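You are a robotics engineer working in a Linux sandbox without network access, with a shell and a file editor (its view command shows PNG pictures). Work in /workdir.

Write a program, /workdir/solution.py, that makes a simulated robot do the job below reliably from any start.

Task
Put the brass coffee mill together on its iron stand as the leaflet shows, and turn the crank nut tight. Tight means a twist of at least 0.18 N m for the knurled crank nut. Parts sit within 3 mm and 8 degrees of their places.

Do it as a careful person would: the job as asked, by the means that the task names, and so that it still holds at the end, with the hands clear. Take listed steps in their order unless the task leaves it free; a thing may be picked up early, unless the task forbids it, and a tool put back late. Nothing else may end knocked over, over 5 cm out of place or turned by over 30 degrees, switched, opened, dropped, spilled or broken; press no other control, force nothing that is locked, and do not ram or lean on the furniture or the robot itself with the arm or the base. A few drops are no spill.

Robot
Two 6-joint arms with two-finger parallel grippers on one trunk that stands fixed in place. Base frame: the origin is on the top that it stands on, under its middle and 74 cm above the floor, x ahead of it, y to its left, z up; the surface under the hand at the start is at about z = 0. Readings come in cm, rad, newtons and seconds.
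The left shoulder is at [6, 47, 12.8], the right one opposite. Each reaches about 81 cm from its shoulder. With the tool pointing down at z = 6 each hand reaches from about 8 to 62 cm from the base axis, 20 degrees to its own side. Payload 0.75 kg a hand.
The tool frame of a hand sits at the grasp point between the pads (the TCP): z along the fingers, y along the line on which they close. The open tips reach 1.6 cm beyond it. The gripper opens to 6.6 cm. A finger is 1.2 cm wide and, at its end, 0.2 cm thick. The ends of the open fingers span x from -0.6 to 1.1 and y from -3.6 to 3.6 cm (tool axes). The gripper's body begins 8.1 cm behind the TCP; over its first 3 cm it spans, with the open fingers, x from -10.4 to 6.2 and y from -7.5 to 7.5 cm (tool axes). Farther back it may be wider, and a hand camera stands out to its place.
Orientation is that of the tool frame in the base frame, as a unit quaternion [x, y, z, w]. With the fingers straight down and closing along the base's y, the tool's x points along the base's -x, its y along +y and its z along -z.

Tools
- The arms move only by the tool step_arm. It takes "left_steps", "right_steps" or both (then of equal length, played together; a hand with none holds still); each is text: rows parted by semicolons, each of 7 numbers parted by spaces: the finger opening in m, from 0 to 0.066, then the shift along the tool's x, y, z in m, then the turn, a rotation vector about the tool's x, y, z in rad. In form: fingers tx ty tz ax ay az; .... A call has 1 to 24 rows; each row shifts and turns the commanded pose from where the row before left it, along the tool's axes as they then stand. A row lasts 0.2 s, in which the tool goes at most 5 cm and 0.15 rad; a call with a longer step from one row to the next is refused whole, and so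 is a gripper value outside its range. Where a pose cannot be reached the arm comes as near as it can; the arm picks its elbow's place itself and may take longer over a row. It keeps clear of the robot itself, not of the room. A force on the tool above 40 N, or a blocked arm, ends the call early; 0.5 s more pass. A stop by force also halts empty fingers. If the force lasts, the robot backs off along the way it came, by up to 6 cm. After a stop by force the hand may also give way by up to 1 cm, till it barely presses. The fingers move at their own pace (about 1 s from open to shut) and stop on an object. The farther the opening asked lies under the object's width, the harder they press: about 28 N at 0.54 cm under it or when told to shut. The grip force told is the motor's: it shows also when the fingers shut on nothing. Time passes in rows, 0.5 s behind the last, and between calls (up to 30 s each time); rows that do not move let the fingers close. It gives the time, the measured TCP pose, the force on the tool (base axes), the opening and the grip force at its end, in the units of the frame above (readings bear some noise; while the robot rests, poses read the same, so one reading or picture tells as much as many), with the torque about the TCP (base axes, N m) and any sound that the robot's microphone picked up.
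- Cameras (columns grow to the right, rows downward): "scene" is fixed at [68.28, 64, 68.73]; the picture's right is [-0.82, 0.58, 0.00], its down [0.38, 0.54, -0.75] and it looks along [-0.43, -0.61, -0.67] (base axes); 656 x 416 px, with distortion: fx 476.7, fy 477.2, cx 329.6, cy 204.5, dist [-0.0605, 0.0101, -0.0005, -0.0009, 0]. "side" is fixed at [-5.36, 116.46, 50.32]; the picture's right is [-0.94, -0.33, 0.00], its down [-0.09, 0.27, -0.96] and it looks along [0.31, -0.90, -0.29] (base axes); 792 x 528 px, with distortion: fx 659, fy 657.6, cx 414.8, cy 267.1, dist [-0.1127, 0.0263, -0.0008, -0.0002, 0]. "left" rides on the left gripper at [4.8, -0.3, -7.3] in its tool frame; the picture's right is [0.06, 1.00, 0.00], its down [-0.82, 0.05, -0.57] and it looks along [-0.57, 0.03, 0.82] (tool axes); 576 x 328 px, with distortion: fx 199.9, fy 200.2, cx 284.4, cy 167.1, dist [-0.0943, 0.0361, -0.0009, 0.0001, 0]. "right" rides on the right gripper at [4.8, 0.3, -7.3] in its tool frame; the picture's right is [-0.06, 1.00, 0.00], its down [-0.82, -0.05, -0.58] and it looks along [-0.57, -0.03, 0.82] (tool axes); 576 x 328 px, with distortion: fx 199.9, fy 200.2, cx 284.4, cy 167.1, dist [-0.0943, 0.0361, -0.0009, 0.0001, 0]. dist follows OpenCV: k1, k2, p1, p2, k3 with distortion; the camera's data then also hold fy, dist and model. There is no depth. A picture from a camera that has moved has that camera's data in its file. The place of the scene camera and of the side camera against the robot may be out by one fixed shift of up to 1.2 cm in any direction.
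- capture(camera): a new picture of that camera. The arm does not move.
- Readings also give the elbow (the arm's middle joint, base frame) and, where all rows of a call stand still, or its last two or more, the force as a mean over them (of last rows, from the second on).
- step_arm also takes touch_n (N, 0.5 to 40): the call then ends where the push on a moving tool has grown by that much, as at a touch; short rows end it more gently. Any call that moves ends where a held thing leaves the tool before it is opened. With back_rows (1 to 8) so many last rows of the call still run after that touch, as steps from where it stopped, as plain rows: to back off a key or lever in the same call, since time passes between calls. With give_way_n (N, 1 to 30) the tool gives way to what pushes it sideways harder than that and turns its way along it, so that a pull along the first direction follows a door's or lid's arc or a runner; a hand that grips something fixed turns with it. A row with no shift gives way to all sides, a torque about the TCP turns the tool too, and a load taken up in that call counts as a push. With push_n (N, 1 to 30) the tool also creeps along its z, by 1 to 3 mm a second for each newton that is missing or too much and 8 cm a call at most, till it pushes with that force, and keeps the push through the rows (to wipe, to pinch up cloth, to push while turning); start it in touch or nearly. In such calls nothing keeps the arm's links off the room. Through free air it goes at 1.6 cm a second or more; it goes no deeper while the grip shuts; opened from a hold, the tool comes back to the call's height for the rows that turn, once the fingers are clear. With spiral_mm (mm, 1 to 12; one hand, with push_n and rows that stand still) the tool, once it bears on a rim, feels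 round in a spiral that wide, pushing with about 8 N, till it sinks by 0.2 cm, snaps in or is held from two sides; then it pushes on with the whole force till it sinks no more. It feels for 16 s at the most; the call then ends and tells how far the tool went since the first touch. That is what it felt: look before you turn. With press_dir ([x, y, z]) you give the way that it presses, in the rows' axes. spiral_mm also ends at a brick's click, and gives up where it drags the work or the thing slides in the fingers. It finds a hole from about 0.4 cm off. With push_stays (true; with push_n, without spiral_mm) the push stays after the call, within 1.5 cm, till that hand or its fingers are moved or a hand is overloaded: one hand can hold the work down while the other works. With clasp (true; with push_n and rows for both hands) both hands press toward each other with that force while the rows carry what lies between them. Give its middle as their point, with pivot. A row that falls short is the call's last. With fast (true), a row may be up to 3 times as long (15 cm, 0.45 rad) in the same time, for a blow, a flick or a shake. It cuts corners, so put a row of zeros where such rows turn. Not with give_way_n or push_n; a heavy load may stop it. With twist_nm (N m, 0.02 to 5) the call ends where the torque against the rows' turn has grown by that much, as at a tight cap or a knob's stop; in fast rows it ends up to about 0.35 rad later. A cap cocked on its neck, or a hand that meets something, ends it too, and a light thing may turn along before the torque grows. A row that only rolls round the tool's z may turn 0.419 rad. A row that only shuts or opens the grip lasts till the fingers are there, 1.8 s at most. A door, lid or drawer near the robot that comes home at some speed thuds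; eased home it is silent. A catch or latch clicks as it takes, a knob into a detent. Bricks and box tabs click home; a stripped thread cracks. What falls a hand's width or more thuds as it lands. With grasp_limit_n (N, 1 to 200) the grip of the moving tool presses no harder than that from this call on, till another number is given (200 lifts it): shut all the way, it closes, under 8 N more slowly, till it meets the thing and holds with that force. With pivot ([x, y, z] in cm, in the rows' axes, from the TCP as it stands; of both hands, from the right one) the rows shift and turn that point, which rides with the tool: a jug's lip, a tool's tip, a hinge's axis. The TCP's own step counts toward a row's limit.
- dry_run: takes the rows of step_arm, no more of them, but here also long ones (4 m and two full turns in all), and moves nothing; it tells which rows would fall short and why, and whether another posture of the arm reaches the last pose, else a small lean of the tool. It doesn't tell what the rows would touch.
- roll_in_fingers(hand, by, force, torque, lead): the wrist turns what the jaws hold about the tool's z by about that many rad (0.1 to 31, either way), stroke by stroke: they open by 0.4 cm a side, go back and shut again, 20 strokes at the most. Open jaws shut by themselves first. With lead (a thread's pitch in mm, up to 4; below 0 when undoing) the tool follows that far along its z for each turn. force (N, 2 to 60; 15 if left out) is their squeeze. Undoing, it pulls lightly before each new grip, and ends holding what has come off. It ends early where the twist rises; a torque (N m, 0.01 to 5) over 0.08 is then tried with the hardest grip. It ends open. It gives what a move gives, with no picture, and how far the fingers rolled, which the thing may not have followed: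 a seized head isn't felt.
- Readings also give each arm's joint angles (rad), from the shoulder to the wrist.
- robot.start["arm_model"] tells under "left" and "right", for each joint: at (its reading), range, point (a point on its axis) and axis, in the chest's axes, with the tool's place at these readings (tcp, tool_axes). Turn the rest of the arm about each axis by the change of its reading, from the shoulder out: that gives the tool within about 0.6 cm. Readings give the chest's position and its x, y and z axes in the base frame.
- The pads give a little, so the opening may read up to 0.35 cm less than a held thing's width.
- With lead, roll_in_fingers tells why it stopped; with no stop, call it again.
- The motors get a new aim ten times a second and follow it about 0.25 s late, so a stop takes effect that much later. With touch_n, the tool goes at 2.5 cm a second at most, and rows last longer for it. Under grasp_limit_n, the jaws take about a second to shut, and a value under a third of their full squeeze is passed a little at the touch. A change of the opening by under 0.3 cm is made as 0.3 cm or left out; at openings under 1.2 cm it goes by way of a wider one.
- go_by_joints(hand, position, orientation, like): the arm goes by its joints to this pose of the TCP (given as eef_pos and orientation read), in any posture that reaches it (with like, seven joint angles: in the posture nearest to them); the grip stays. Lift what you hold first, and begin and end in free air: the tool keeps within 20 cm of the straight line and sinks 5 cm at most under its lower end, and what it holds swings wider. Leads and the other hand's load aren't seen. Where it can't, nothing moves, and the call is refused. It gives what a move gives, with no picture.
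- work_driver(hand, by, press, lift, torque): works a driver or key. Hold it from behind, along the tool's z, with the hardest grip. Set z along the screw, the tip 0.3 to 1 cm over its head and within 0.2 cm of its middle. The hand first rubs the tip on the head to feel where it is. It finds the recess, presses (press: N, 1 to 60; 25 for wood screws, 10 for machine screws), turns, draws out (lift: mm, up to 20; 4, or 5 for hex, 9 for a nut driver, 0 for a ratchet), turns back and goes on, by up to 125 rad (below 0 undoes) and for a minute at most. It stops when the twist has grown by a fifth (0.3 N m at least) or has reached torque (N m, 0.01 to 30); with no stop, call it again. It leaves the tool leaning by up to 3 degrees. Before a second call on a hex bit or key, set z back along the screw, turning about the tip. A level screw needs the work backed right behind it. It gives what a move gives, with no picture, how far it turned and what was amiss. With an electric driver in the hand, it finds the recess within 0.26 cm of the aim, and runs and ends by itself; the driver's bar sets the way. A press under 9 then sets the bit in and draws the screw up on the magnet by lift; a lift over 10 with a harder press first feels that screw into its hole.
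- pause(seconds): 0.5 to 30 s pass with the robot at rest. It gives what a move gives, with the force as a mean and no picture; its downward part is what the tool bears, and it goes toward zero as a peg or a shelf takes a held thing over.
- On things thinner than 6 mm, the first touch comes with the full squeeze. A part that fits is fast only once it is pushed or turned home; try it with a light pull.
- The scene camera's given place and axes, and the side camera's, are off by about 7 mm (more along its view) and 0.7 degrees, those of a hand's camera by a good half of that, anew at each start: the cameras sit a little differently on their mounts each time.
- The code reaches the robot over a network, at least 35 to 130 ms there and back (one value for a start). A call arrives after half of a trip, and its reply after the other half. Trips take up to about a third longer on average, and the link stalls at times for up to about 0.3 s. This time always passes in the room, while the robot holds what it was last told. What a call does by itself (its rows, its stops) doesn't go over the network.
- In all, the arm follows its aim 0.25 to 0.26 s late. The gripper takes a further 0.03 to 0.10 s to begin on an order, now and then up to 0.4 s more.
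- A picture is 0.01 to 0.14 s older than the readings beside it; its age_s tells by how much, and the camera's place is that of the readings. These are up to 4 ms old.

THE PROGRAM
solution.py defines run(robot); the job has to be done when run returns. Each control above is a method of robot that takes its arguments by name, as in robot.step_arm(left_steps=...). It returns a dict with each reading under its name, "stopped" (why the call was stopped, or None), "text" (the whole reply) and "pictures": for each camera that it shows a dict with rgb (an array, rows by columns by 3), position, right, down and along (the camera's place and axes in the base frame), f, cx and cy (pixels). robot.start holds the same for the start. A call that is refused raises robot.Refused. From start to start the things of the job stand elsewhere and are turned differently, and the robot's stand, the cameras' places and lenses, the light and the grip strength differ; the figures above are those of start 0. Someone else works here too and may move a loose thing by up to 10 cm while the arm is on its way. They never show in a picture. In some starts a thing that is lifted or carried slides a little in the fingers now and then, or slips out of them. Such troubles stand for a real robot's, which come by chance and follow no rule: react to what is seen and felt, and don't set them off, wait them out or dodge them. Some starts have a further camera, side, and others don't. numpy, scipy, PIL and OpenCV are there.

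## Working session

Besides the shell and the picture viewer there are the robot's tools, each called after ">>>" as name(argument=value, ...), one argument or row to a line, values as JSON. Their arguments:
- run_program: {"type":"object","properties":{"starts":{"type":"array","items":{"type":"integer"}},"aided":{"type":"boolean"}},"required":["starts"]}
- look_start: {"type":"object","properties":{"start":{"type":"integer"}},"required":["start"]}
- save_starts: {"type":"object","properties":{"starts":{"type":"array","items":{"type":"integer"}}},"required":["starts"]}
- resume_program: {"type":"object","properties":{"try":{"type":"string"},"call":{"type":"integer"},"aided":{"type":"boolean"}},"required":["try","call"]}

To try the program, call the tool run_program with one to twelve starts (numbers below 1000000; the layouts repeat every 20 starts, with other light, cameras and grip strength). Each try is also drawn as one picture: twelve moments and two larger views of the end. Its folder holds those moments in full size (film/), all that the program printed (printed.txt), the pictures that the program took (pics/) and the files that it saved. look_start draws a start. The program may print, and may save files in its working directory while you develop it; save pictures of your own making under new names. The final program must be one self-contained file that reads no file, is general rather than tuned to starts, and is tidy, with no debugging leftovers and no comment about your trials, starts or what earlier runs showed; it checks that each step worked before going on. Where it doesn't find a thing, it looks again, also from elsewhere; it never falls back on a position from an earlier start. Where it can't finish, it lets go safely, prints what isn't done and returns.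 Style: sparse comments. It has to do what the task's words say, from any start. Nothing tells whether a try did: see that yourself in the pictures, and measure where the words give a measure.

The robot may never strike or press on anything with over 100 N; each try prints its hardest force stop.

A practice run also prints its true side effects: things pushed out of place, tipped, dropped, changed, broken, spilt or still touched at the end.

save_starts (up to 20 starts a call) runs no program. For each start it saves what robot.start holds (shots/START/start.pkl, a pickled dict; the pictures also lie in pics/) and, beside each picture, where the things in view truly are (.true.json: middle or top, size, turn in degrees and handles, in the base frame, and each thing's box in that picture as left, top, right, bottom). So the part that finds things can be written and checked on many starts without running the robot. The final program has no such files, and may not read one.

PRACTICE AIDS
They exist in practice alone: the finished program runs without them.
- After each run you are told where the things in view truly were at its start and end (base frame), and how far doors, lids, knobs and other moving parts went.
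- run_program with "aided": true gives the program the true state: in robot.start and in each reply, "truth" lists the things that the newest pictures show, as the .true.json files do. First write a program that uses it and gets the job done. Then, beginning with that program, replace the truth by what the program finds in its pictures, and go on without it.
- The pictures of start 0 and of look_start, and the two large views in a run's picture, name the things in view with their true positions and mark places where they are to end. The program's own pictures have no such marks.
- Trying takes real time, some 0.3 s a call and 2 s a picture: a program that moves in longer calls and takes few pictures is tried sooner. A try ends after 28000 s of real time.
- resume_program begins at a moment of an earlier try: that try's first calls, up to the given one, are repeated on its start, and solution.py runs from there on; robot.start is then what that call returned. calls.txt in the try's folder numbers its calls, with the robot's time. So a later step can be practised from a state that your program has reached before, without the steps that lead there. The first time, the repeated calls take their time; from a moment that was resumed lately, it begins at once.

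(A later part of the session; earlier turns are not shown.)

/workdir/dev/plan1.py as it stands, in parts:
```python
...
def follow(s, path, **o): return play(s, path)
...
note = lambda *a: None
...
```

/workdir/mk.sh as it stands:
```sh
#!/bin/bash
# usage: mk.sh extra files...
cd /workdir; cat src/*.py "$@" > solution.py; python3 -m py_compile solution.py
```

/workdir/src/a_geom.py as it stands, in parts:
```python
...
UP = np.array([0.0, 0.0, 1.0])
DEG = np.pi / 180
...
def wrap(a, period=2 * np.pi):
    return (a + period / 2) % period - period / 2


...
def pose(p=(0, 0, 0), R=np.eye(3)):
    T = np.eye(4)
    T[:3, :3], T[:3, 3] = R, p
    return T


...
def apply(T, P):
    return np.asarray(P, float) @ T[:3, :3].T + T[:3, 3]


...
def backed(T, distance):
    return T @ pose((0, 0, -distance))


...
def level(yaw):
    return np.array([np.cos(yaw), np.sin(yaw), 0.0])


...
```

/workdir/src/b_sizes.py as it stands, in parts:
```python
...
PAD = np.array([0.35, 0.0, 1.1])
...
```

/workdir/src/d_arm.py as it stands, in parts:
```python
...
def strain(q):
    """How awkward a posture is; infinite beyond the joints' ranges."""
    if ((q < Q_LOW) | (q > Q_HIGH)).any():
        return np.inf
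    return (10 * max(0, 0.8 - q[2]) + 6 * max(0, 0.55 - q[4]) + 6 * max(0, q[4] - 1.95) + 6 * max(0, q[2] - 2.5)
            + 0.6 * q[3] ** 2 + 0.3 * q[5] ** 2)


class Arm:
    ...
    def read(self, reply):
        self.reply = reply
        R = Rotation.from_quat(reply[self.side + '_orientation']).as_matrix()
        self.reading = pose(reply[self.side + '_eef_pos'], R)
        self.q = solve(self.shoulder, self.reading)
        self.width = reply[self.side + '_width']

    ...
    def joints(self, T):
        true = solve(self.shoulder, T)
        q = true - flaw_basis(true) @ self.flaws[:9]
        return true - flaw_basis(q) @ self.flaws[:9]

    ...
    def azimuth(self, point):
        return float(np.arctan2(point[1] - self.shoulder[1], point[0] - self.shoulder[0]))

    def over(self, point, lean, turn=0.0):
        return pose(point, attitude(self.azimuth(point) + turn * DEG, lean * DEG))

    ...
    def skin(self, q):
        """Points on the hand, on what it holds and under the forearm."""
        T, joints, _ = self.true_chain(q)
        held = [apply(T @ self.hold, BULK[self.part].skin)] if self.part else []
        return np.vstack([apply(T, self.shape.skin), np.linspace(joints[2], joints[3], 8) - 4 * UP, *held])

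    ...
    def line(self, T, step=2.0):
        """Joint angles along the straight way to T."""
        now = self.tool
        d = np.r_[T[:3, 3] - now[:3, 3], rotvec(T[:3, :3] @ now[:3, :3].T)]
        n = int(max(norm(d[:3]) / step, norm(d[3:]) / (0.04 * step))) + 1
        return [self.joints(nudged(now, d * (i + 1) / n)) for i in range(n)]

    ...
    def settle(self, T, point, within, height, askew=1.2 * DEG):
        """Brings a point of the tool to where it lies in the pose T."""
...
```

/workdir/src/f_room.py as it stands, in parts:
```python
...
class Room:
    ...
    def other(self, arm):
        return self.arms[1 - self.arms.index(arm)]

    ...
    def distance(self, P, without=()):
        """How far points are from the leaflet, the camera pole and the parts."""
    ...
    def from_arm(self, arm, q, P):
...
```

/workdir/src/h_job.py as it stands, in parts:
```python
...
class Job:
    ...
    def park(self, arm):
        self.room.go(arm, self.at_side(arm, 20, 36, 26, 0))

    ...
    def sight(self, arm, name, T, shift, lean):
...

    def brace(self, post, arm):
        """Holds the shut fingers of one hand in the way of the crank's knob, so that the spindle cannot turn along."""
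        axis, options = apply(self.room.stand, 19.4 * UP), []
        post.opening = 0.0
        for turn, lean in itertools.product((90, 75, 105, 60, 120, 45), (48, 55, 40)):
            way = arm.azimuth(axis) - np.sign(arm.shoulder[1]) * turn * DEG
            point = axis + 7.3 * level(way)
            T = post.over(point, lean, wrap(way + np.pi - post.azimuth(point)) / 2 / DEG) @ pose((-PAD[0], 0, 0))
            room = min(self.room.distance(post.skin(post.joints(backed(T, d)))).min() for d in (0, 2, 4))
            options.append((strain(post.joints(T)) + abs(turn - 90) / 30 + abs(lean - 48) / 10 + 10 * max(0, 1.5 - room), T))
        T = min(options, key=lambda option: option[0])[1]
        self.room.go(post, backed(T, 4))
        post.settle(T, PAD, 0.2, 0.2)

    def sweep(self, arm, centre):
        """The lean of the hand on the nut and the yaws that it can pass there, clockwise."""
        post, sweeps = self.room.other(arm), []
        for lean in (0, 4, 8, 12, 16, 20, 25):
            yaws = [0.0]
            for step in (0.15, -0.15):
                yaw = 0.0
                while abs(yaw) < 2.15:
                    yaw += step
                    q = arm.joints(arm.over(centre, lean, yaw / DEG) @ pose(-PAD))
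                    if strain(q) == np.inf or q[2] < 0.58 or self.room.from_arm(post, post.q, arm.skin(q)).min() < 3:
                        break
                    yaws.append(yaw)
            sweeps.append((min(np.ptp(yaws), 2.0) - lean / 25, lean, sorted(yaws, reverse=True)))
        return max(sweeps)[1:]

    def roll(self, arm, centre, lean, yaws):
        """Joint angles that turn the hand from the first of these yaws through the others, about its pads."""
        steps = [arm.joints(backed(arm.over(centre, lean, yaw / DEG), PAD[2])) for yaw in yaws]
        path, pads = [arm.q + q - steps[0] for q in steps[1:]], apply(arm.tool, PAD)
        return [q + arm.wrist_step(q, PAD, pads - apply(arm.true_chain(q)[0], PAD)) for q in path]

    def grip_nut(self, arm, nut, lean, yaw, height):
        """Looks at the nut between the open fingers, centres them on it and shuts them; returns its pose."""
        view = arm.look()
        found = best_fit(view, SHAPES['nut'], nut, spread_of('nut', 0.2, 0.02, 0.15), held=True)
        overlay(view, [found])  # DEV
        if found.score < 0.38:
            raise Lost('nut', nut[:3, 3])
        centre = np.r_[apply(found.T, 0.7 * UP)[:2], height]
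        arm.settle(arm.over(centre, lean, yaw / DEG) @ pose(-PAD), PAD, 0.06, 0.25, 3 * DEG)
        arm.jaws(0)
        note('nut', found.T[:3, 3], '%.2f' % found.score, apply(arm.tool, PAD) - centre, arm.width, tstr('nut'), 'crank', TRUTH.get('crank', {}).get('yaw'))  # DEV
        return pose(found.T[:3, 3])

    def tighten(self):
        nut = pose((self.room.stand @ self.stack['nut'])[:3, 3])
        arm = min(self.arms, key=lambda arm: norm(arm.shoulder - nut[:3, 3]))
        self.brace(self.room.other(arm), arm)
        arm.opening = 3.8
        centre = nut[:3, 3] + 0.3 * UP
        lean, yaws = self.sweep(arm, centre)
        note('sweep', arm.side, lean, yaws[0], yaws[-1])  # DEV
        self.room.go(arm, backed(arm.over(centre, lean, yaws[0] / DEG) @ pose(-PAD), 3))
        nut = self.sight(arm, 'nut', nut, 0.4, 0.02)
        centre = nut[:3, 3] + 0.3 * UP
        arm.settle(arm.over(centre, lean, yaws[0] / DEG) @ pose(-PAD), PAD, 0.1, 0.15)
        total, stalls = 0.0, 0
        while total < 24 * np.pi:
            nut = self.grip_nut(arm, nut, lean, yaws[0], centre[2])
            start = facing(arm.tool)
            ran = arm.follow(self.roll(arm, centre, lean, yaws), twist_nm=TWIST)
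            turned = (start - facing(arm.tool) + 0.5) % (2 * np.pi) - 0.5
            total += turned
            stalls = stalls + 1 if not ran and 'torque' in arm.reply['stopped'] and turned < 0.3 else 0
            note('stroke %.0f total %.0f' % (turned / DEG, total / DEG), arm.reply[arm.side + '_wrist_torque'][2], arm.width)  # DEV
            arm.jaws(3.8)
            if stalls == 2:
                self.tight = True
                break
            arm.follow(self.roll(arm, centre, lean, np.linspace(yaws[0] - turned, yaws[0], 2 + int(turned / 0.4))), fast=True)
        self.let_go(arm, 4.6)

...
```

```bash
cd /workdir && cat src/c_vision.py src/c_wdetect.py
```

```text
# ---------------------------------------------------------------- vision

class View:
    """A picture with its lens data; T is the camera's pose."""

    def __init__(self, pic):
        self.img = pic['rgb'].astype(np.float32)
        u, _, vt = np.linalg.svd(np.column_stack([pic['right'], pic['down'], pic['along']]))
        self.T = pose(pic['position'], u @ vt)
        self.f = np.array([pic['f'], pic.get('fy', pic['f'])], float)
        self.c = np.array([pic['cx'], pic['cy']], float)
        self.dist = np.array(pic.get('dist', np.zeros(5)), float)
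        self.size = np.array(self.img.shape[1::-1])
        self.hidden = np.zeros(self.img.shape[:2], np.float32)

    def project(self, P):
        q = (P - self.T[:3, 3]) @ self.T[:3, :3]
        z = np.maximum(q[..., 2], 1e-2)
        x, y = q[..., 0] / z, q[..., 1] / z
        r2 = np.minimum(x * x + y * y, 5.0)
        k1, k2, p1, p2, k3 = self.dist
        g = 1 + r2 * (k1 + r2 * (k2 + r2 * k3))
        return np.stack([x * g + 2 * p1 * x * y + p2 * (r2 + 2 * x * x),
                         y * g + p1 * (r2 + 2 * y * y) + 2 * p2 * x * y], -1) * self.f + self.c

    def rays(self, uv):
        K = np.array([[self.f[0], 0, self.c[0]], [0, self.f[1], self.c[1]], [0, 0, 1]])
        n = cv2.undistortPointsIter(np.array(uv, float).reshape(-1, 1, 2), K, self.dist, None, None, (3, 20, 1e-6))
        return unit(np.c_[n.reshape(-1, 2), np.ones(len(n))]) @ self.T[:3, :3].T

    def at(self, img, uv):
        uv = np.asarray(uv, np.float32)
        grid = uv.reshape(-1, uv.shape[-2], 2)
        out = cv2.remap(img, grid, None, cv2.INTER_LINEAR, borderMode=cv2.BORDER_REPLICATE)
        return out.reshape(uv.shape[:-1] + img.shape[2:])

    def shows(self, uv, behind_fingers=True):
        inside = ((uv > 2) & (uv < self.size - 3)).all(-1)
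        return inside & (self.at(self.hidden, uv) < 0.5) if behind_fingers else inside

    def mask_fingers(self, tool, width):
        for side in (-1, 1):
            outline = np.vstack([FINGER_SHADE[0], FINGER, FINGER_SHADE[1:]]) * [1, side, 1] + [0, side * width / 2, 0]
            fine = np.vstack([np.linspace(a, b, 8) for a, b in zip(outline, np.roll(outline, -1, 0))])
            cv2.fillPoly(self.hidden, [np.rint(self.project(apply(tool, fine))).astype(np.int32)], 1.0)
        self.hidden = cv2.dilate(self.hidden, np.ones((5, 5), np.uint8))


class Fit:
    """A shape's pose in one picture, with its information matrix and the share of its edges found."""

    def __init__(self, T, info, score, seen):
        self.T, self.info, self.score, self.seen = T, info, score, seen


def tint(rgb):
    return (rgb[..., 0] - rgb[..., 2]) / (rgb[..., 0] + rgb[..., 2] + 20)


def edge_strength(view, uv, normal, brass, reach):
    """Strength and likelihood of an edge along each normal, every half pixel from -reach to reach."""
    s = np.arange(-reach - 1, reach + 1.01, 0.5)
    line = uv[:, None] + normal[:, None] * s[:, None]
    along = (normal[:, ::-1] * [1, -1])[:, None]
    before, on, after = (view.at(view.img, line + k * along) for k in (-1.2, 0, 1.2))
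    I = (before + on + after) / 3
    across = np.linalg.norm(I[:, 3:-1] - I[:, 1:-3], axis=2)
    sideways = np.linalg.norm((after - before)[:, 2:-2], axis=2)
    gain = 10 / np.sqrt(I[:, 2:-2].mean(2) + 10)
    clean, light, colour = np.maximum(across - 0.5 * sideways, 0) * gain, I ** np.float32(1.3), tint(I)
    shadow = brass[:, None] * np.maximum(1 - np.abs(colour[:, 4:] - colour[:, :-4]) / 0.16, 0)
    return np.linalg.norm(light[:, 3:-1] - light[:, 1:-3], axis=2), clean / (clean + 15) * (1 - 0.65 * shadow)


def fit(view, shape, T, spread, others=(), held=False, tries=1500):
    """Fits a shape's edges to a picture. spread is a root of the covariance of the guess T."""
    spread = np.diag(spread) if np.ndim(spread) == 1 else spread
    prior = np.linalg.inv(spread @ spread.T)
    moved = np.zeros(6)
    reach = None
    for last in (0, 0, 0, 0, 1):
        eye = view.T[:3, 3]
        P, tangent, weight, brass = shape.edges(apply(inv(T), eye), view.f[0] / (3.0 if reach is None else 2.0))
        P, tangent = apply(T, P), tangent @ T[:3, :3].T
        uv = view.project(P)
        ok = view.shows(uv, not held) if len(P) else np.zeros(0, bool)
        for other, where in others:
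            ok[ok] = other.first_hit(apply(inv(where), eye), apply(inv(where), P[ok])) > 0.98
        if ok.sum() < 12:
            return Fit(T, np.zeros((6, 6)), 0.0, 0)
        P, tangent, weight, uv = P[ok], tangent[ok], weight[ok], uv[ok]
        normal = unit(view.project(P + 0.01 * tangent) - uv)[:, ::-1] * [1, -1]
        J = np.stack([((view.project(P + 0.01 * e) - uv) * normal).sum(1) * 100 for e in np.eye(3)], 1)
        J = np.c_[J, np.cross(P - T[:3, 3], J)]
        sway = np.sqrt(((J @ spread) ** 2).sum(1).mean())
        reach = int(np.clip(2.5 * sway + 2, 3, 30)) if reach is None else max(2, reach // 3)
        strength, likely = edge_strength(view, uv, normal, brass[ok], reach)
        d = np.zeros(6)
        if reach > 2:
            offsets = np.arange(len(P)) * likely.shape[1]
            scale = min(1.0, reach / (2.5 * sway))
            for level in range(4):
                guesses = d + rng.normal(size=(tries, 6)) @ spread.T * scale * 0.55 ** level
                guesses[0] = d
                table = cv2.GaussianBlur(likely, (0, 1), max(0.5, reach / 4 * 0.55 ** level)) * weight[:, None]
                index = np.clip(2 * (guesses @ J.T + reach) + 0.5, 0, likely.shape[1] - 1).astype(np.int32)
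                cost = (((guesses + moved) @ prior) * (guesses + moved)).sum(1)
                d = guesses[(table.take(index + offsets).sum(1) / weight.sum() - 0.003 * cost).argmax()]
        a, b, c = strength[:, :-2], strength[:, 1:-1], strength[:, 2:]
        peak = (b > a) & (b >= c)
        place = (np.arange(1, b.shape[1] + 1) + peak * 0.5 * (a - c) / np.minimum(a - 2 * b + c, -1e-6)) / 2 - reach
        for width in (1.5, 1.0, 0.7, 0.7, 0.55, 0.55):
            p = peak * likely[:, 1:-1] ** 2 * np.exp(-0.5 * ((place - (J @ d)[:, None]) / width) ** 2)
            total = p.sum(1) + 1e-9
            w = weight * total / (total + 0.08)
            info = (J * w[:, None]).T @ J
            d = np.linalg.solve(info + prior, J.T @ (w * (p * place).sum(1) / total) - prior @ moved)
        moved += d
        T = nudged(T, d)
        if reach == 2 and np.abs(J @ d).max() < 0.7:
            break
    result = Fit(T, info, w.sum() / weight.sum(), weight.sum())
    result.uv, result.w = uv + normal * (J @ d)[:, None], w / weight  # DEV
    return result


def find_fingers(views, width):
    """Shift of the fingers from where the camera's given mount puts them; views are in the tool frame."""
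    P, tangent = [], []
    for side in (-1, 1):
        corners = FINGER * [1, side, 1] + [0, side * width / 2, 0]
        for a, b, n in zip(corners, corners[1:], (24, 6, 24)):
            P.append(np.linspace(a, b, n + 2)[1:-1])
            tangent.append(np.tile(unit(a - b) * side, (n, 1)))
    P, tangent = np.vstack(P), np.vstack(tangent)
    view, light = views[0], np.mean([np.sqrt(v.img.max(2)) for v in views], 0)
    normal = unit(view.project(P + 0.01 * tangent) - view.project(P))[:, ::-1] * [1, -1]
    shift = np.zeros(3)
    for spread, gap in ((0.5, 4), (0.2, 2.5), (0.08, 1.5), (0.03, 0.8), (0.012, 0.6)):
        guesses = shift + rng.normal(size=(2000, 3)) * spread
        uv = view.project(P + guesses[:, None])
        contrast = np.clip(view.at(light, uv + normal * gap) - view.at(light, uv - normal * gap), -3, 6).mean(1)
        shift = guesses[contrast.argmax()]
    return shift


BOARD_TOP = 1.2
IRON = ('stand', 'spindle', 'ring')
# The radius of the dark blob that a part makes on the table, and the heights at which its middle may appear.
BLOBS = {'stand': (5.5, [1.5]), 'cup': (2.5, [2.4, 3.8]), 'housing': (2.5, [1.4, 2.2]), 'spindle': (1.3, [1.5]),
         'ring': (2.5, [1.2]), 'barrel': (2.5, [1.5, 2.8, 4.1, 5.4, 6.7]), 'bearing': (2.5, [1.1]),
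         'cover': (2.5, [0.7]), 'crank': (1.3, [1.7]), 'nut': (1.3, [0.9])}
# What likeness a clear view of each part gives: some have edges that seldom show.
FULL_LIKENESS = {'stand': 0.4, 'cup': 0.38, 'housing': 0.33, 'spindle': 0.3, 'ring': 0.38, 'barrel': 0.38,
                 'bearing': 0.28, 'cover': 0.41, 'crank': 0.38, 'nut': 0.43}


def table_grid(step, z):
    X, Y = np.meshgrid(np.arange(-2, 60, step), np.arange(-48, 48, step))
    return np.dstack([X, Y, np.full(X.shape, z)])


def on_plane(view, uv, z):
    eye, ray = view.T[:3, 3], view.rays(uv)[0]
    return eye + ray * (z - eye[2]) / ray[2]


def steeply_seen(view, P, limit=2.1):
    eye = view.T[:3, 3]
    return view.shows(view.project(P)) & (np.linalg.norm(P - eye, axis=-1) < limit * (eye[2] - P[..., 2]))


def whiteness(view, P):
    """1 where these points show the board, -1 on the wooden table, 0 on anything dark or unseen."""
    uv = view.project(P)
    rgb = view.at(view.img, uv)
    return np.clip((0.19 - tint(rgb)) / 0.05, -1, 1) * (rgb[..., 2] > 55) * view.shows(uv)


def dark_blobs(view, radius):
    """Pixels where something of about this radius lies on the table. Brass and iron are dark in blue."""
    P = table_grid(radius / 4, 2.2)
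    uv, valid = view.project(P), steeply_seen(view, P).astype(np.float32)
    dark = -np.log(view.at(view.img, uv)[..., 2] + 25) * valid
    inner, outer = (cv2.GaussianBlur(dark, (0, 0), s) / (cv2.GaussianBlur(valid, (0, 0), s) + 1e-6) for s in (2.4, 5))
    contrast = (inner - outer) * valid
    return uv[(contrast > 0.13) & (contrast >= cv2.dilate(contrast, np.ones((7, 7))))]


def likeness(view, name, found):
    """How well a fit's edges and colours agree with the named part, and how much of it is in view."""
    if found.score < 0.4:
        return 0.0
    eye, shape, back = view.T[:3, 3], SHAPES[name], inv(found.T)
    uv = view.project(apply(found.T, shape.edges(apply(back, eye), 60)[0]))
    grid = np.dstack(np.meshgrid(*np.linspace(uv.min(0), uv.max(0), 20).T)).reshape(-1, 2)
    inside = grid[np.isfinite(shape.first_hit(apply(back, eye), apply(back, eye + view.rays(grid))))]
    shown = view.shows(inside) if len(inside) else np.zeros(1, bool)
    if shown.mean() < 0.4:
        return 0.0
    rgb = view.at(view.img, inside[shown])
    colour, dark = np.median(tint(rgb)), np.clip((105 - rgb[:, 2]) / 40, 0, 1).mean()
    factors = [shown.mean() / 0.4 - 1, (0.4 - colour if name in IRON else colour - 0.2) / 0.1,
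               dark / (0.25 if name == 'spindle' else 0.85 if name == 'stand' else 0.5) * 2 - 1]
    return (found.score - 0.4) * np.prod(np.clip(factors, 0, 1))


def guesses(view, name, uv):
    """Poses in which the named part could lie at this pixel: level, or slanting off the board's edge."""
    radius, heights = BLOBS[name]
    ways = circle(24)
    for height in heights:
        foot = on_plane(view, uv, BOARD_TOP + height) - height * UP
        if name == 'crank':
            bars = view.project(foot + 0.2 * UP - ways[:, None] * np.linspace(2.5, 7.5, 8)[:, None])
            for i in np.argsort(view.at(view.img, bars)[..., 2].mean(1))[:2]:
                yield pose(foot - 7.27 * ways[i], rot_z(np.arctan2(ways[i, 1], ways[i, 0])))
            continue
        white = whiteness(view, foot + ways * (radius + 2))
        yield pose(on_plane(view, uv, height + BOARD_TOP * (white.mean() > -0.2)) - height * UP)
        if name != 'spindle' and (white > 0.5).sum() > 2 and (white < -0.5).sum() > 4:
            R = rot(np.cross(unit((white - white.mean()) @ ways), UP) * min(0.42, 1.2 / radius))
            yield pose(on_plane(view, uv, height + 0.8) - height * R[:, 2], R)


def floors(view, name, T):
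    """The lowest and highest that a part's foot can be here, going by what it is seen to lie on."""
    if name == 'spindle':
        return BOARD_TOP + 0.4, BOARD_TOP + 0.4
    white = whiteness(view, T[:3, 3] + circle(24) * (8.5 if name == 'crank' else BLOBS[name][0] + 1.2))
    board, table = (white > 0.5).sum(), (white < -0.5).sum()
    if board > 11 and table < 3:
        return BOARD_TOP, BOARD_TOP
    return (0.0, 0.0) if table > 15 and board == 0 else (0.0, BOARD_TOP + 0.4)


class Sighting:
    """A part's pose relative to the camera of one picture."""

    def __init__(self, view, name, found):
        self.arm, self.q, self.name, self.seen = view.arm, view.q, name, inv(view.T) @ found.T
        self.picture = id(view.q)
        self.likeness, self.floors = likeness(view, name, found), floors(view, name, found.T)
        noise = np.diag([0.12, 0.12, 0.12, 0.009, 0.009, 0.009]) ** 2
        self.info = np.linalg.inv(np.linalg.inv(found.info / 4 + 1e-3 * np.eye(6)) + noise)

    @property
    def T(self):
        return self.arm.camera(self.q) @ self.seen


def detect(view, names):
    """Sightings of the named parts at the dark blobs of a picture."""
    found, view.T = [], view.arm.camera(view.q)
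    for radius in {BLOBS[name][0] for name in names}:
        for uv in dark_blobs(view, radius):
            colour = np.median(tint(view.at(view.img, uv + 2 * circle(8)[:, :2])))
            for name in names:
                if BLOBS[name][0] != radius or (colour > 0.45 if name in IRON else colour < 0.15 and name != 'crank'):
                    continue
                for T in guesses(view, name, uv):
                    ray = unit(T[:3, 3] - view.T[:3, 3])
                    spread = np.diag([0.18 * radius] * 3 + [0.05 + 0.15 * tilt(T)] * 2 + [turn_spread(name, 0.1)])
                    spread[:3, :3] += np.outer(ray, ray)
                    match = fit(view, SHAPES[name], T, spread, tries=600)
                    if match.score > 0.45:
                        found.append(Sighting(view, name, match))
    return [sighting for sighting in found if sighting.likeness > 0.03]


def turn_spread(name, angle):
    return angle if name == 'crank' else 1e-3
```

```bash
cd /workdir && cat dev/devlib.py dev/env.py dev/plan1.py dev/sheet.py dev/ovs.py; ls runs; ls runs/018* | head -20
```

```text
# ---- DEV helpers
import pickle, time, traceback
np.set_printoptions(suppress=True, linewidth=220, precision=2)
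NAMES = dict(stand='iron mill stand', cup='brass grounds cup', housing='brass burr housing', spindle='steel burr spindle', ring='steel ring burr', barrel='engraved hopper barrel', bearing='spoked spindle bearing', cover='domed mill cover', crank='brass mill crank', nut='knurled crank nut')
SHORT = {v: k for k, v in NAMES.items()}
LOG, TRUTH, SPY = [], {}, []
class Spy:
    def __init__(s, robot):
        s.robot, s.start, s.Refused, s.n, s.pics, s.t = robot, robot.start, robot.Refused, 0, 0, 0
        s.note(robot.start); SPY[:] = [s]
    def note(s, r):
        for t in r.get('truth') or []:
            if t['name'] in SHORT: TRUTH[SHORT[t['name']]] = t
    def __getattr__(s, name):
        def call(**kw):
            r = getattr(s.robot, name)(**kw); s.n += 1; s.note(r); s.t = r.get('t', s.t)
            if r.get('stopped'): note('  STOPPED', r['stopped'].replace('; the commanded pose is now the measured one', ''))
            snd = [l for l in r.get('text', '').split('\n') if not l.startswith(('left', 'right', 'chest', 't:', 'taken', 'stops so far')) and l != r.get('stopped')]
            if snd: note('  TEXT', snd)
            if name == 'capture':
                s.pics += 1; LOG.append(dict(call=s.n, cam=kw['camera'], truth={k: dict(v) for k, v in TRUTH.items()}, fits=[]))
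            return r
        return call
def note(*a): print('[%d]' % SPY[0].n if SPY else '', *a)
def tstr(n):
    t = TRUTH.get(n); return '| true %s t%s y%.0f' % (t['centre'], t['tilt'], t['yaw']) if t else ''
def tpose(n, truth=None, axis=UP):
    t = (truth or TRUTH)[n]; c = np.array(t['centre'], float) - axis * SIZE[n][1] / 2
    R = swing(UP, axis) @ rot_z(t['yaw'] * DEG)
    if n == 'crank': c -= R[:, 0] * 3.6
    return pose(c, R)
def overlay(view, fits):
    if LOG: LOG[-1].update(T=view.T.copy(), hidden=np.packbits(view.hidden > 0.5), fits=[dict(T=f.T, score=f.score, uv=getattr(f, 'uv', np.zeros((0, 2))).astype(np.float32), w=getattr(f, 'w', np.zeros(0)).astype(np.float16)) for f in fits])
def note_map(job, names=None):
    out = []
    for n in names or SHAPES:
        sp = job.map.spots.get(n)
        out.append('%s %s' % (n, 'MISSING' if sp is None else '%.2f%s%s' % (sp.support, ' t%.0f' % (tilt(sp.T) / DEG) if tilt(sp.T) > 0.1 else '', ' e%.1f' % norm(sp.T[:3, 3] - tpose(n, axis=sp.T[:3, 2])[:3, 3]) if n in TRUTH else ' %s' % sp.T[:3, 3].round(0))))
    note('map', ', '.join(out))
def note_grasp(arm, name, G):
    note('grasp miss', inv(arm.tool)[:3, :3] @ (apply(G, PAD) - apply(arm.tool, PAD)))
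def note_gauge(g, part, mate, target, height, scores, trust):
    true = ''
    if g.name in TRUTH and mate in TRUTH:
        U = g.room.stack[mate]; m = tpose(mate, axis=U[:3, 2]); t = tpose(g.name, axis=part[:3, 2])[:3, 3] - apply(m, (0, 0, height - U[2, 3]))
        true = 'true %s t%s/%s' % (t, TRUTH[g.name]['tilt'], TRUTH[mate]['tilt'])
    note('gauge', g.name, mate, part[:3, 3] - target, 't%.1f' % (tilt(part) / DEG), true, (100 * scores).astype(int).tolist(), '' if min(trust) > 0.4 else 'trust %s' % np.array(trust).round(1))
class Pick(pickle.Pickler):
    def persistent_id(s, o):
        if isinstance(o, Spy): return 'robot'
        if isinstance(o, type) and globals().get(o.__name__) is o and o.__module__ == Job.__module__: return o.__name__
class Unpick(pickle.Unpickler):
    def persistent_load(s, n): return (SPY[0] if SPY else None) if n == 'robot' else globals()[n]
def checkpoint(job, name):
    keep = job.views, [(a.view.img, a.reply) for a in job.arms]; job.views = []
    for a in job.arms: a.view.img, a.reply = None, {k: v for k, v in a.reply.items() if k != 'pictures'}
    with open('state_%s.pkl' % name, 'wb') as f: Pick(f).dump((job, TRUTH, SPY[0].n))
    job.views = keep[0]
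    for a, (i, r) in zip(job.arms, keep[1]): a.view.img, a.reply = i, r
    note('CHECKPOINT', name, 't %.0f cpu %.0f' % (SPY[0].t, time.process_time()))
RESUME, STOP_AT = None, None
class Enough(BaseException): pass
_checkpoint = checkpoint
def checkpoint(job, name):
    _checkpoint(job, name)
    if name == STOP_AT: raise Enough()
_run, _Job = run, Job
def run(robot):
    global Job
    spy = Spy(robot)
    try:
        if RESUME:
            job, truth, spy.n = Unpick(open(RESUME, 'rb')).load(); TRUTH.update(truth); job.survey = lambda: None
            _Job.survey = lambda s: None; del job.survey
            _Job.__init__ = lambda s, robot: s.__dict__.update(job.__dict__)
        _run(spy)
    except Enough: pass
    except Exception: print(traceback.format_exc()[-900:])
    finally:
        pickle.dump(LOG, open('log.pkl', 'wb'))
        print('END calls %d pics %d cpu %.0f' % (spy.n, spy.pics, time.process_time()), ' '.join('%s%s' % (n[:3], TRUTH[n]['centre']) for n in TRUTH if n in ('stand', 'cover', 'nut')))
import sys, glob, pickle, os
os.environ['OMP_NUM_THREADS']='1'
for f in sorted(glob.glob('/workdir/src/*.py'))+['/workdir/dev/devlib.py']: exec(compile(open(f).read(), f, 'exec'))
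sys.path.insert(0,'/workdir/dev')
from sheet import sheet
def rundir(k): return sorted(glob.glob('/workdir/runs/%s*'%k), key=len)[0]
def loadlog(k): return pickle.load(open(rundir(k)+'/log.pkl','rb'))
class Fake:
    def __init__(s, start): s.start = start
def surveyset(k):
    d = rundir(k); start = pickle.load(open(d + '/start.pkl', 'rb')); L = loadlog(k)
    arms = [Arm(Fake(start), s) for s in ('left', 'right')]; views = []
    for a in arms:
        a.find_mount([View(e['pic']) for e in L if e['cam'] == a.side])
    for e in L:
        a = arms[e['cam'] == 'right']; a.read(e['read'])
        v = View(e['pic']); v.arm, v.q, v.T = a, a.q.copy(), a.camera(a.q); v.mask_fingers(a.tool, a.width); views.append(v)
    return arms, views, L[-1]['truth']
exec(open('/workdir/dev/env.py').read())
LAY = pickle.load(open('/workdir/dev/layouts.pkl', 'rb'))
STAT = dict(rows=0, minc=9)
def play(s, aims, **o):
    s.aim = s.q = np.array(aims[-1]); STAT['rows'] += len(aims); s.width = s.grip_width if s.part else s.opening; return True
Arm.play = play
def follow(s, path, **o): return play(s, path)
Arm.follow = follow
route0 = Room.route
def route(s, arm, goal):
    path = route0(s, arm, goal); c = s.clearance(arm, [arm.q] + path)
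    if c.min() < min(1.5, c[0] - .2, c[-1] - .2): OUT.append('(way %.1f)' % c.min())
    return path
Room.route = route
note = lambda *a: None
for k in map(int, sys.argv[1:]):
    t0 = time.time(); STAT['rows'] = 0; OUT = []
    job = Job(Fake(pickle.load(open('/workdir/shots/%d/start.pkl' % k, 'rb')))); lay = LAY[k]
    b = np.array(lay.get('white prep board', dict(centre=[22, 2, 0]))['centre']) * [1, 1, 0]; job.room.board = pose(b)
    for n in SHAPES:
        t = lay[n]; d = np.array(t['centre']) - b; out = np.array([np.sign(d[0]), 0, 0]) if abs(d[0]) - 15 > abs(d[1]) - 30 else np.array([0, np.sign(d[1]), 0])
        job.map.spots[n] = Spot(n, tpose(n, lay, UP * np.cos(t['tilt'] * DEG) + out * np.sin(t['tilt'] * DEG)))
    for a in job.arms: a.q = a.joints(job.at_side(a, 20, 38, 26, 0)); a.opening = 6.6
    job.square = (k * 23 % 90) * DEG
    for n, step in STEPS.items():
        try:
            T = job.map.spots[n].T; arm, grip, direct = job.choose_grip(n, T); other = job.room.other(arm)
            c = job.grip_cost(arm, n, T @ grip); pl = max(strain(q) for q in job.postures(arm, n, inv(grip)))
            busy = [arm.joints(backed(T @ grip, d)) for d in (0, 6)] + job.postures(arm, n, inv(grip))
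            w = direct and job.watch(other, job.watch_height(n), busy)
            if not w: job.park(other)
            OUT.append('%s:%s%.0f c%.0f+%.0f%s' % (n[:3], arm.side[0].upper(), np.arccos(-grip[2, 2]) / DEG, c, pl, '' if w else ' P'))
            arm.opening = step.opening; job.room.go(arm, backed(T @ grip, 6)); arm.q = arm.nearest(raised(T @ grip, 3.5))
            job.map.spots.pop(n); arm.part, arm.hold, arm.grip_width, arm.width = n, inv(grip), step.width, step.width
            hover = apply(job.room.stand, step.hover * UP)
            job.room.go(arm, job.holding(arm, n, arm.hold, hover - 4 * level(arm.azimuth(hover))))
            if not job.watch(other, job.watch_height(n), job.postures(arm, n, arm.hold)): OUT.append('NOWATCH')
            arm.q = job.postures(arm, n, arm.hold)[-1]; part = arm.tool @ arm.hold; job.let_go(arm, step.opening)
            job.stack[n] = pose((0, 0, step.seat), part[:3, :3])
        except Trouble as e: OUT.append('FAIL %s %s' % (n, e)); break
    else:
        nut = apply(job.room.stand, 19.3 * UP); arm = min(job.arms, key=lambda a: norm(a.shoulder - nut))
        try:
            job.brace(job.room.other(arm), arm); arm.opening = 3.8; lean, yaws = job.sweep(arm, nut); OUT.append('sweep %s l%d %.1f %.1f' % (arm.side, lean, yaws[0], yaws[-1]))
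            job.room.go(arm, backed(arm.over(nut, lean, yaws[0] / DEG) @ pose(-PAD), 3))
        except Trouble as e: OUT.append('FAIL %s' % e)
    print(k, ' '.join(OUT), 'rows', STAT['rows'], 'cpu %.0f' % (time.time() - t0))
import cv2,numpy as np,pickle,sys
def sheet(ims,cols,out,labels=None):
    ims=[i.copy() for i in ims]
    if labels:
        for i,l in zip(ims,labels): cv2.putText(i,l,(3,14),0,0.5,(255,0,255),1,cv2.LINE_AA)
    while len(ims)%cols: ims.append(0*ims[0])
    cv2.imwrite(out,cv2.cvtColor(np.vstack([np.hstack(ims[i:i+cols]) for i in range(0,len(ims),cols)]),cv2.COLOR_RGB2BGR))
import cv2,sys,glob
sys.path.insert(0,'/workdir/dev')
from sheet import sheet
d=glob.glob('/workdir/runs/%s*'%sys.argv[1])[0]
ids=[int(a) for a in sys.argv[3:]]; cols=int(sys.argv[2])
ims=[cv2.imread(d+'/ov_%03d.jpg'%i)[:,:,::-1] for i in ids]
f=min(1,1500/cols/ims[0].shape[1])
sheet([cv2.resize(i,None,fx=f,fy=f,interpolation=cv2.INTER_AREA) for i in ims],cols,'/workdir/pics/s.png',[str(i) for i in ids])
002_start10
003_start1
004_start11
005_start7
006_start12
007_start12
007_start6
008_start3
009_start3
010_start3
011_start3
012_start0
012_start10
012_start11
012_start14
012_start15
012_start16
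012_start19
012_start2
012_start3
012_start4
012_start6
012_start8
013_start3
014_start3
014_start6
015_start3
016_start3
017_start3
018_start3
calls.txt
film
film.png
log.pkl
pics
printed.txt
solution.py
```

View /workdir/start0/pics/000_scene.png

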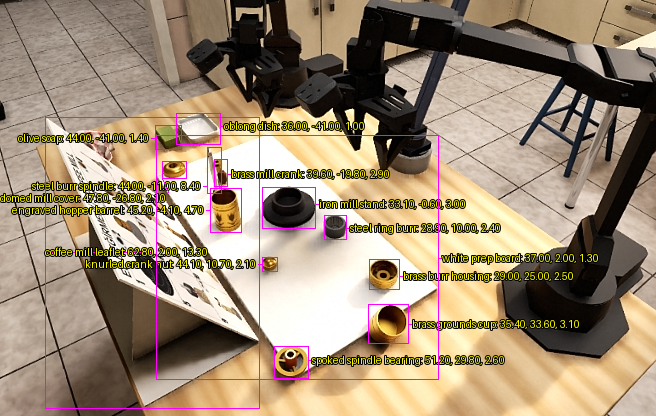

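```bash
cd /workdir && python3 - <<'E'
import re
p='src/h_job.py'; s=open(p).read()
s=s.replace("or self.room.from_arm(post, post.q, arm.skin(q)).min() < 3:","or self.room.from_arm(post, post.q, arm.skin(q)).min() < 0.9:")
open(p,'w').write(s)
E
python3 dev/plan1.py $(seq 0 19)
```

```text
0 cup:L20 c0+0 hou:L20 c0+0 spi:R32 c0+0 rin:R32 c1+0 P bar:R25 c0+0 bea:L20 c0+0 cov:R15 c0+0 cra:R15 c0+1 nut:L20 c0+0 sweep right l8 0.8 -0.8 rows 390 cpu 3
1 cup:L20 c0+0 hou:L20 c0+0 spi:R32 c0+0 rin:R32 c0+0 bar:L25 c0+0 bea:L20 c0+0 cov:R25 c0+0 cra:R25 c0+1 nut:L20 c0+0 sweep left l8 1.2 -0.8 rows 343 cpu 2
2 cup:L20 c0+0 hou:L20 c0+0 spi:R32 c0+0 rin:R32 c1+0 bar:R25 c0+0 bea:L40 c2+0 cov:R15 c0+0 cra:R15 c0+0 nut:R10 c0+0 sweep right l0 0.8 -2.2 rows 347 cpu 2
3 cup:R20 c0+0 P hou:L20 c0+0 spi:R32 c0+0 rin:L32 c0+0 bar:R25 c0+0 bea:L20 c0+0 cov:R15 c0+0 cra:R15 c0+0 nut:R10 c1+0 sweep right l0 0.8 -2.2 FAIL no free way for the right hand rows 338 cpu 3
4 cup:L20 c0+0 hou:L10 c0+0 spi:L32 c0+0 rin:R32 c1+0 bar:L25 c0+0 bea:L20 c0+0 cov:R15 c0+0 cra:R15 c1+0 nut:R10 c0+0 sweep left l0 2.2 -0.4 rows 354 cpu 2
5 cup:L20 c0+0 hou:R20 c0+0 spi:R32 c0+0 rin:R32 c1+0 bar:R25 c0+0 bea:L20 c0+0 cov:R15 c0+0 cra:R15 c0+0 nut:L20 c0+0 (way 1.4) sweep right l0 0.8 -2.2 FAIL no free way for the right hand rows 358 cpu 3
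6 cup:R20 c0+0 P hou:L20 c0+0 spi:R32 c0+0 rin:R32 c1+0 bar:R25 c0+0 bea:L20 c1+0 cov:R15 c0+0 cra:R15 c0+0 nut:R10 c0+0 sweep right l0 0.0 -2.2 rows 354 cpu 3
7 cup:L20 c0+0 hou:L20 c0+0 spi:R32 c0+0 rin:R32 c1+0 bar:R35 c0+0 bea:L40 c1+0 cov:R15 c0+0 cra:R15 c0+0 nut:L30 c23+2 sweep right l0 0.8 -2.2 rows 347 cpu 3
8 cup:L20 c0+0 hou:R20 c0+0 P spi:R32 c0+0 rin:R32 c1+0 bar:R35 c0+0 bea:L40 c1+0 cov:R15 c0+0 cra:R15 c0+0 nut:R10 c0+0 sweep right l0 0.8 -2.2 rows 355 cpu 3
9 cup:L20 c0+0 hou:L20 c0+0 spi:R32 c0+0 rin:L32 c0+0 bar:R35 c0+0 bea:L30 c1+0 cov:R15 c0+0 cra:R15 c0+0 nut:L30 c13+0 sweep right l4 0.8 -1.5 rows 361 cpu 3
10 cup:L20 c0+0 hou:R20 c0+0 P spi:R32 c1+0 rin:L32 c1+0 bar:R25 c0+0 bea:L30 c1+0 cov:R5 c0+0 cra:R15 c1+0 nut:R10 c0+0 sweep right l0 0.0 -2.2 rows 393 cpu 3
11 cup:R20 c0+0 P hou:L10 c0+0 spi:L32 c0+0 rin:L32 c0+0 bar:L25 c0+0 bea:L20 c1+0 cov:R35 c5+0 cra:R15 c1+0 nut:L10 c0+0 sweep left l0 2.2 -0.1 rows 368 cpu 3
12 cup:L20 c0+0 hou:L20 c0+0 spi:R32 c0+0 rin:L32 c1+0 bar:R25 c0+0 bea:L20 c0+0 cov:R15 c0+0 cra:R15 c0+0 nut:R10 c0+0 sweep right l0 0.0 -2.2 rows 352 cpu 3
13 cup:L20 c0+0 hou:L20 c0+0 spi:R32 c0+0 rin:R32 c1+0 bar:R25 c0+0 bea:L40 c1+0 cov:R15 c0+0 cra:R15 c1+0 nut:R30 c1+0 (way 0.5) FAIL nut no free way for the right hand rows 283 cpu 3
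14 cup:L20 c0+0 hou:L20 c0+0 spi:L32 c0+0 rin:R32 c2+0 bar:R25 c0+0 bea:L30 c2+0 cov:R15 c0+0 cra:R15 c1+0 nut:R10 c1+0 sweep right l0 0.0 -2.2 rows 357 cpu 3
15 cup:L20 c0+0 hou:L20 c0+0 spi:R32 c0+0 rin:L32 c0+0 bar:L35 c1+0 bea:L30 c1+0 cov:R15 c0+0 cra:R15 c5+0 nut:L30 c1+0 sweep right l0 0.8 -2.2 FAIL no free way for the right hand rows 340 cpu 3
16 cup:R20 c0+0 P hou:L20 c0+0 spi:R32 c1+0 rin:R32 c1+0 bar:R25 c0+0 bea:L20 c0+0 cov:R35 c9+0 cra:R15 c0+0 nut:R10 c0+0 FAIL nut no free way for the right hand rows 295 cpu 2
17 cup:L20 c0+0 hou:L20 c0+0 spi:L32 c0+0 rin:L32 c1+0 bar:L25 c0+0 bea:L20 c0+0 cov:R15 c0+0 cra:R25 c0+0 nut:R20 c0+0 sweep left l0 2.2 -0.8 rows 330 cpu 2
18 cup:L20 c0+0 hou:L20 c0+0 spi:R32 c0+0 rin:L32 c0+0 bar:R25 c0+0 bea:L20 c0+0 cov:R15 c0+0 cra:R15 c1+0 nut:R10 c0+0 sweep right l0 0.8 -2.2 FAIL no free way for the right hand rows 350 cpu 3
19 cup:L20 c1+0 hou:L20 c1+0 spi:L32 c0+0 rin:R32 c0+0 bar:L25 c0+0 bea:L20 c0+0 cov:R35 c2+0 cra:R25 c1+0 nut:L10 c0+0 sweep left l0 2.2 -0.8 rows 373 cpu 3
```

```bash
cd /workdir && python3 - <<'E'
p='src/h_job.py'; s=open(p).read()
a=s.index("    def brace(self, post, arm):"); b=s.index("    def roll(self")
s=s[:a]+'''    def sweep(self, arm, centre):
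        """The lean of the hand on the nut and the yaws that it can pass there, clockwise, away from the other hand."""
        sweeps, side = [], np.sign(arm.shoulder[1])
        for lean in (0, 4, 8, 12, 16, 20, 25):
            yaws = [0.0]
            for step, count in ((0.15 * side, 14), (-0.15 * side, 3)):
                for yaw in step * np.arange(1, count + 1):
                    q = arm.joints(self.on_nut(arm, centre, lean, yaw))
                    if strain(q) == np.inf or q[2] < 0.58:
                        break
                    yaws.append(yaw)
            sweeps.append((min(np.ptp(yaws), 2.0) - lean / 25, lean, sorted(yaws, reverse=True)))
        return max(sweeps)[1:]

    def on_nut(self, arm, centre, lean, yaw):
        return arm.over(centre, lean, yaw / DEG) @ pose(-PAD)

    def brace(self, post, arm, busy):
        """Holds the shut fingers of one hand in the way of the crank's knob, so that the spindle cannot turn along."""
        axis, options = apply(self.room.stand, 19.4 * UP), []
        swept = np.vstack([arm.skin(q) for q in busy])
        post.opening = 0.0
        for turn, lean in itertools.product((90, 75, 105, 60, 120, 45), (48, 55, 40)):
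            way = arm.azimuth(axis) - np.sign(arm.shoulder[1]) * turn * DEG
            point = axis + 7.3 * level(way)
            T = post.over(point, lean, wrap(way + np.pi - post.azimuth(point)) / 2 / DEG) @ pose((-PAD[0], 0, 0))
            room = min(self.room.distance(post.skin(post.joints(backed(T, d)))).min() for d in (0, 2, 4))
            room = min(room, self.room.from_arm(post, post.joints(T), swept).min())
            cost = strain(post.joints(T)) + abs(turn - 90) / 30 + abs(lean - 48) / 10 + 2 * max(0, 2 - room)
            options.append((cost, T, turn, lean, room))
        _, T, turn, lean, room = min(options, key=lambda option: option[0])
        note('post', turn, lean, 'room %.1f' % room, post.joints(T))  # DEV
        self.room.go(post, backed(T, 4))
        post.settle(T, PAD, 0.2, 0.2)

'''+s[b:]
open(p,'w').write(s)
p='dev/plan1.py'; s=open(p).read()
a=s.index("            job.brace("); b=s.index("        except Trouble as e: OUT.append('FAIL %s' % e)")
s=s[:a]+'''            arm.opening = 3.8; lean, yaws = job.sweep(arm, nut); OUT.append('sweep %s l%d %.1f %.1f' % (arm.side, lean, yaws[0], yaws[-1]))
            job.park(job.room.other(arm))
            job.room.go(arm, backed(job.on_nut(arm, nut, lean, yaws[len(yaws) // 2]), 3))
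            job.brace(job.room.other(arm), arm, [arm.joints(job.on_nut(arm, nut, lean, y)) for y in yaws])
'''+s[b:]
s=s.replace("note = lambda *a: None","note = lambda *a: a[0] == 'post' and OUT.append(str(a))")
open(p,'w').write(s)
E
python3 dev/plan1.py $(seq 0 19) | sed 's/cup.*cra:/cra:/'
```

```text
0 cra:R15 c0+1 nut:L20 c0+0 sweep right l12 0.4 -1.1 ('post', 75, 48, 'room 1.0', array([-1.16, -0.04,  1.91,  0.36,  0.47, -0.47])) rows 407 cpu 3
1 cra:R25 c0+1 nut:L20 c0+0 sweep left l8 1.2 -0.4 ('post', 90, 48, 'room 1.3', array([ 1.23,  0.05,  1.8 , -0.56,  0.57,  0.76])) rows 359 cpu 3
2 cra:R15 c0+0 nut:R10 c0+0 sweep right l0 0.4 -2.1 ('post', 90, 48, 'room 1.3', array([-1.25,  0.21,  1.58,  0.49,  0.6 , -0.66])) rows 373 cpu 3
3 cra:R15 c0+0 nut:R10 c1+0 sweep right l0 0.4 -2.1 ('post', 75, 48, 'room 1.3', array([-1.29, -0.01,  1.88,  0.49,  0.52, -0.66])) rows 366 cpu 3
4 cra:R15 c1+0 nut:R10 c0+0 sweep left l0 2.1 -0.4 ('post', 75, 48, 'room 1.0', array([ 1.55, -0.08,  1.96, -0.73,  0.65,  1.02])) rows 373 cpu 3
5 cra:R15 c0+0 nut:L20 c0+0 (way 1.4) sweep right l0 0.4 -2.1 ('post', 75, 48, 'room 1.3', array([-1.29, -0.01,  1.88,  0.49,  0.52, -0.66])) rows 394 cpu 3
6 cra:R15 c0+0 nut:R10 c0+0 sweep right l0 0.4 -2.1 ('post', 75, 48, 'room 1.1', array([-1.49, -0.1 ,  1.98,  0.7 ,  0.62, -0.97])) rows 370 cpu 3
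7 cra:R15 c0+0 nut:L30 c23+2 sweep right l0 0.4 -2.1 ('post', 90, 48, 'room 1.3', array([-1.25,  0.21,  1.58,  0.49,  0.6 , -0.66])) rows 371 cpu 3
8 cra:R15 c0+0 nut:R10 c0+0 sweep right l0 0.4 -2.1 ('post', 90, 48, 'room 1.3', array([-1.25,  0.21,  1.58,  0.49,  0.6 , -0.66])) rows 383 cpu 3
9 cra:R15 c0+0 nut:L30 c13+0 sweep right l4 0.4 -1.5 ('post', 90, 48, 'room 1.3', array([-1.24,  0.08,  1.77,  0.55,  0.57, -0.75])) rows 380 cpu 3
10 cra:R15 c1+0 nut:R10 c0+0 sweep right l0 0.4 -2.1 ('post', 75, 48, 'room 1.2', array([-1.45,  0.11,  1.72,  0.59,  0.6 , -0.8 ])) rows 417 cpu 3
11 cra:R15 c1+0 nut:L10 c0+0 sweep left l0 2.1 -0.4 ('post', 75, 48, 'room -0.1', array([ 1.66, -0.03,  1.9 , -0.78,  0.72,  1.13])) rows 384 cpu 3
12 cra:R15 c0+0 nut:R10 c0+0 sweep right l0 0.4 -2.1 ('post', 75, 48, 'room 1.1', array([-1.45, -0.03,  1.9 ,  0.65,  0.59, -0.89])) rows 374 cpu 3
13 cra:R15 c1+0 nut:R30 c1+0 (way 0.5) FAIL nut no free way for the right hand rows 283 cpu 2
14 cra:R15 c1+0 nut:R10 c1+0 sweep right l0 0.4 -2.1 ('post', 60, 48, 'room 0.1', array([-1.52,  0.08,  1.76,  0.55,  0.57, -0.74])) rows 383 cpu 3
15 cra:R15 c5+0 nut:L30 c1+0 sweep right l0 0.4 -2.1 ('post', 90, 48, 'room 1.3', array([-1.23,  0.14,  1.68,  0.51,  0.58, -0.69])) rows 380 cpu 3
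16 cra:R15 c0+0 nut:R10 c0+0 FAIL nut no free way for the right hand rows 295 cpu 2
17 cra:R25 c0+0 nut:R20 c0+0 sweep left l0 2.1 -0.4 ('post', 75, 48, 'room 1.3', array([ 1.29, -0.04,  1.91, -0.5 ,  0.52,  0.67])) rows 345 cpu 2
18 cra:R15 c1+0 nut:R10 c0+0 sweep right l0 0.4 -2.1 ('post', 75, 48, 'room 1.3', array([-1.29, -0.01,  1.88,  0.49,  0.52, -0.66])) rows 378 cpu 3
19 cra:R25 c1+0 nut:L10 c0+0 sweep left l0 2.1 -0.4 ('post', 75, 48, 'room 1.3', array([ 1.32,  0.04,  1.81, -0.5 ,  0.54,  0.67])) rows 390 cpu 2
```

```bash
cd /workdir && python3 - <<'E'
p='src/h_job.py'; s=open(p).read()
a=s.index("        self.brace(self.room.other(arm), arm)\n"); b=s.index("        nut = self.sight(arm, 'nut', nut, 0.4, 0.02)")
s=s[:a]+'''        post, centre = self.room.other(arm), nut[:3, 3] + 0.3 * UP
        arm.opening = 3.8
        lean, yaws = self.sweep(arm, centre)
        note('sweep', arm.side, lean, yaws[0], yaws[-1])  # DEV
        self.park(post)
        self.room.go(arm, backed(self.on_nut(arm, centre, lean, yaws[len(yaws) // 2]), 3))
        self.brace(post, arm, [arm.joints(self.on_nut(arm, centre, lean, yaw)) for yaw in yaws])
        arm.follow(arm.line(backed(self.on_nut(arm, centre, lean, yaws[0]), 3), 3))
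'''+s[b:]
open(p,'w').write(s)
E
grep -n "def tighten" -A 36 src/h_job.py; ./mk.sh dev/devlib.py; python3 -c "import solution"
```

```text
407:    def tighten(self):
408-        nut = pose((self.room.stand @ self.stack['nut'])[:3, 3])
409-        arm = min(self.arms, key=lambda arm: norm(arm.shoulder - nut[:3, 3]))
410-        post, centre = self.room.other(arm), nut[:3, 3] + 0.3 * UP
411-        arm.opening = 3.8
412-        lean, yaws = self.sweep(arm, centre)
413-        note('sweep', arm.side, lean, yaws[0], yaws[-1])  # DEV
414-        self.park(post)
415-        self.room.go(arm, backed(self.on_nut(arm, centre, lean, yaws[len(yaws) // 2]), 3))
416-        self.brace(post, arm, [arm.joints(self.on_nut(arm, centre, lean, yaw)) for yaw in yaws])
417-        arm.follow(arm.line(backed(self.on_nut(arm, centre, lean, yaws[0]), 3), 3))
418-        nut = self.sight(arm, 'nut', nut, 0.4, 0.02)
419-        centre = nut[:3, 3] + 0.3 * UP
420-        arm.settle(arm.over(centre, lean, yaws[0] / DEG) @ pose(-PAD), PAD, 0.1, 0.15)
421-        total, stalls = 0.0, 0
422-        while total < 24 * np.pi:
423-            nut = self.grip_nut(arm, nut, lean, yaws[0], centre[2])
424-            start = facing(arm.tool)
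425-            ran = arm.follow(self.roll(arm, centre, lean, yaws), twist_nm=TWIST)
426-            turned = (start - facing(arm.tool) + 0.5) % (2 * np.pi) - 0.5
427-            total += turned
428-            stalls = stalls + 1 if not ran and 'torque' in arm.reply['stopped'] and turned < 0.3 else 0
429-            note('stroke %.0f total %.0f' % (turned / DEG, total / DEG), arm.reply[arm.side + '_wrist_torque'][2], arm.width)  # DEV
430-            arm.jaws(3.8)
431-            if stalls == 2:
432-                self.tight = True
433-                break
434-            arm.follow(self.roll(arm, centre, lean, np.linspace(yaws[0] - turned, yaws[0], 2 + int(turned / 0.4))), fast=True)
435-        self.let_go(arm, 4.6)
436-
437-    def run(self):
438-        self.survey()
439-        for name in STEPS:
440-            if name in self.stack: continue  # DEV
441-            checkpoint(self, name)  # DEV
442-            self.add(name)
443-        checkpoint(self, 'tighten')  # DEV
```

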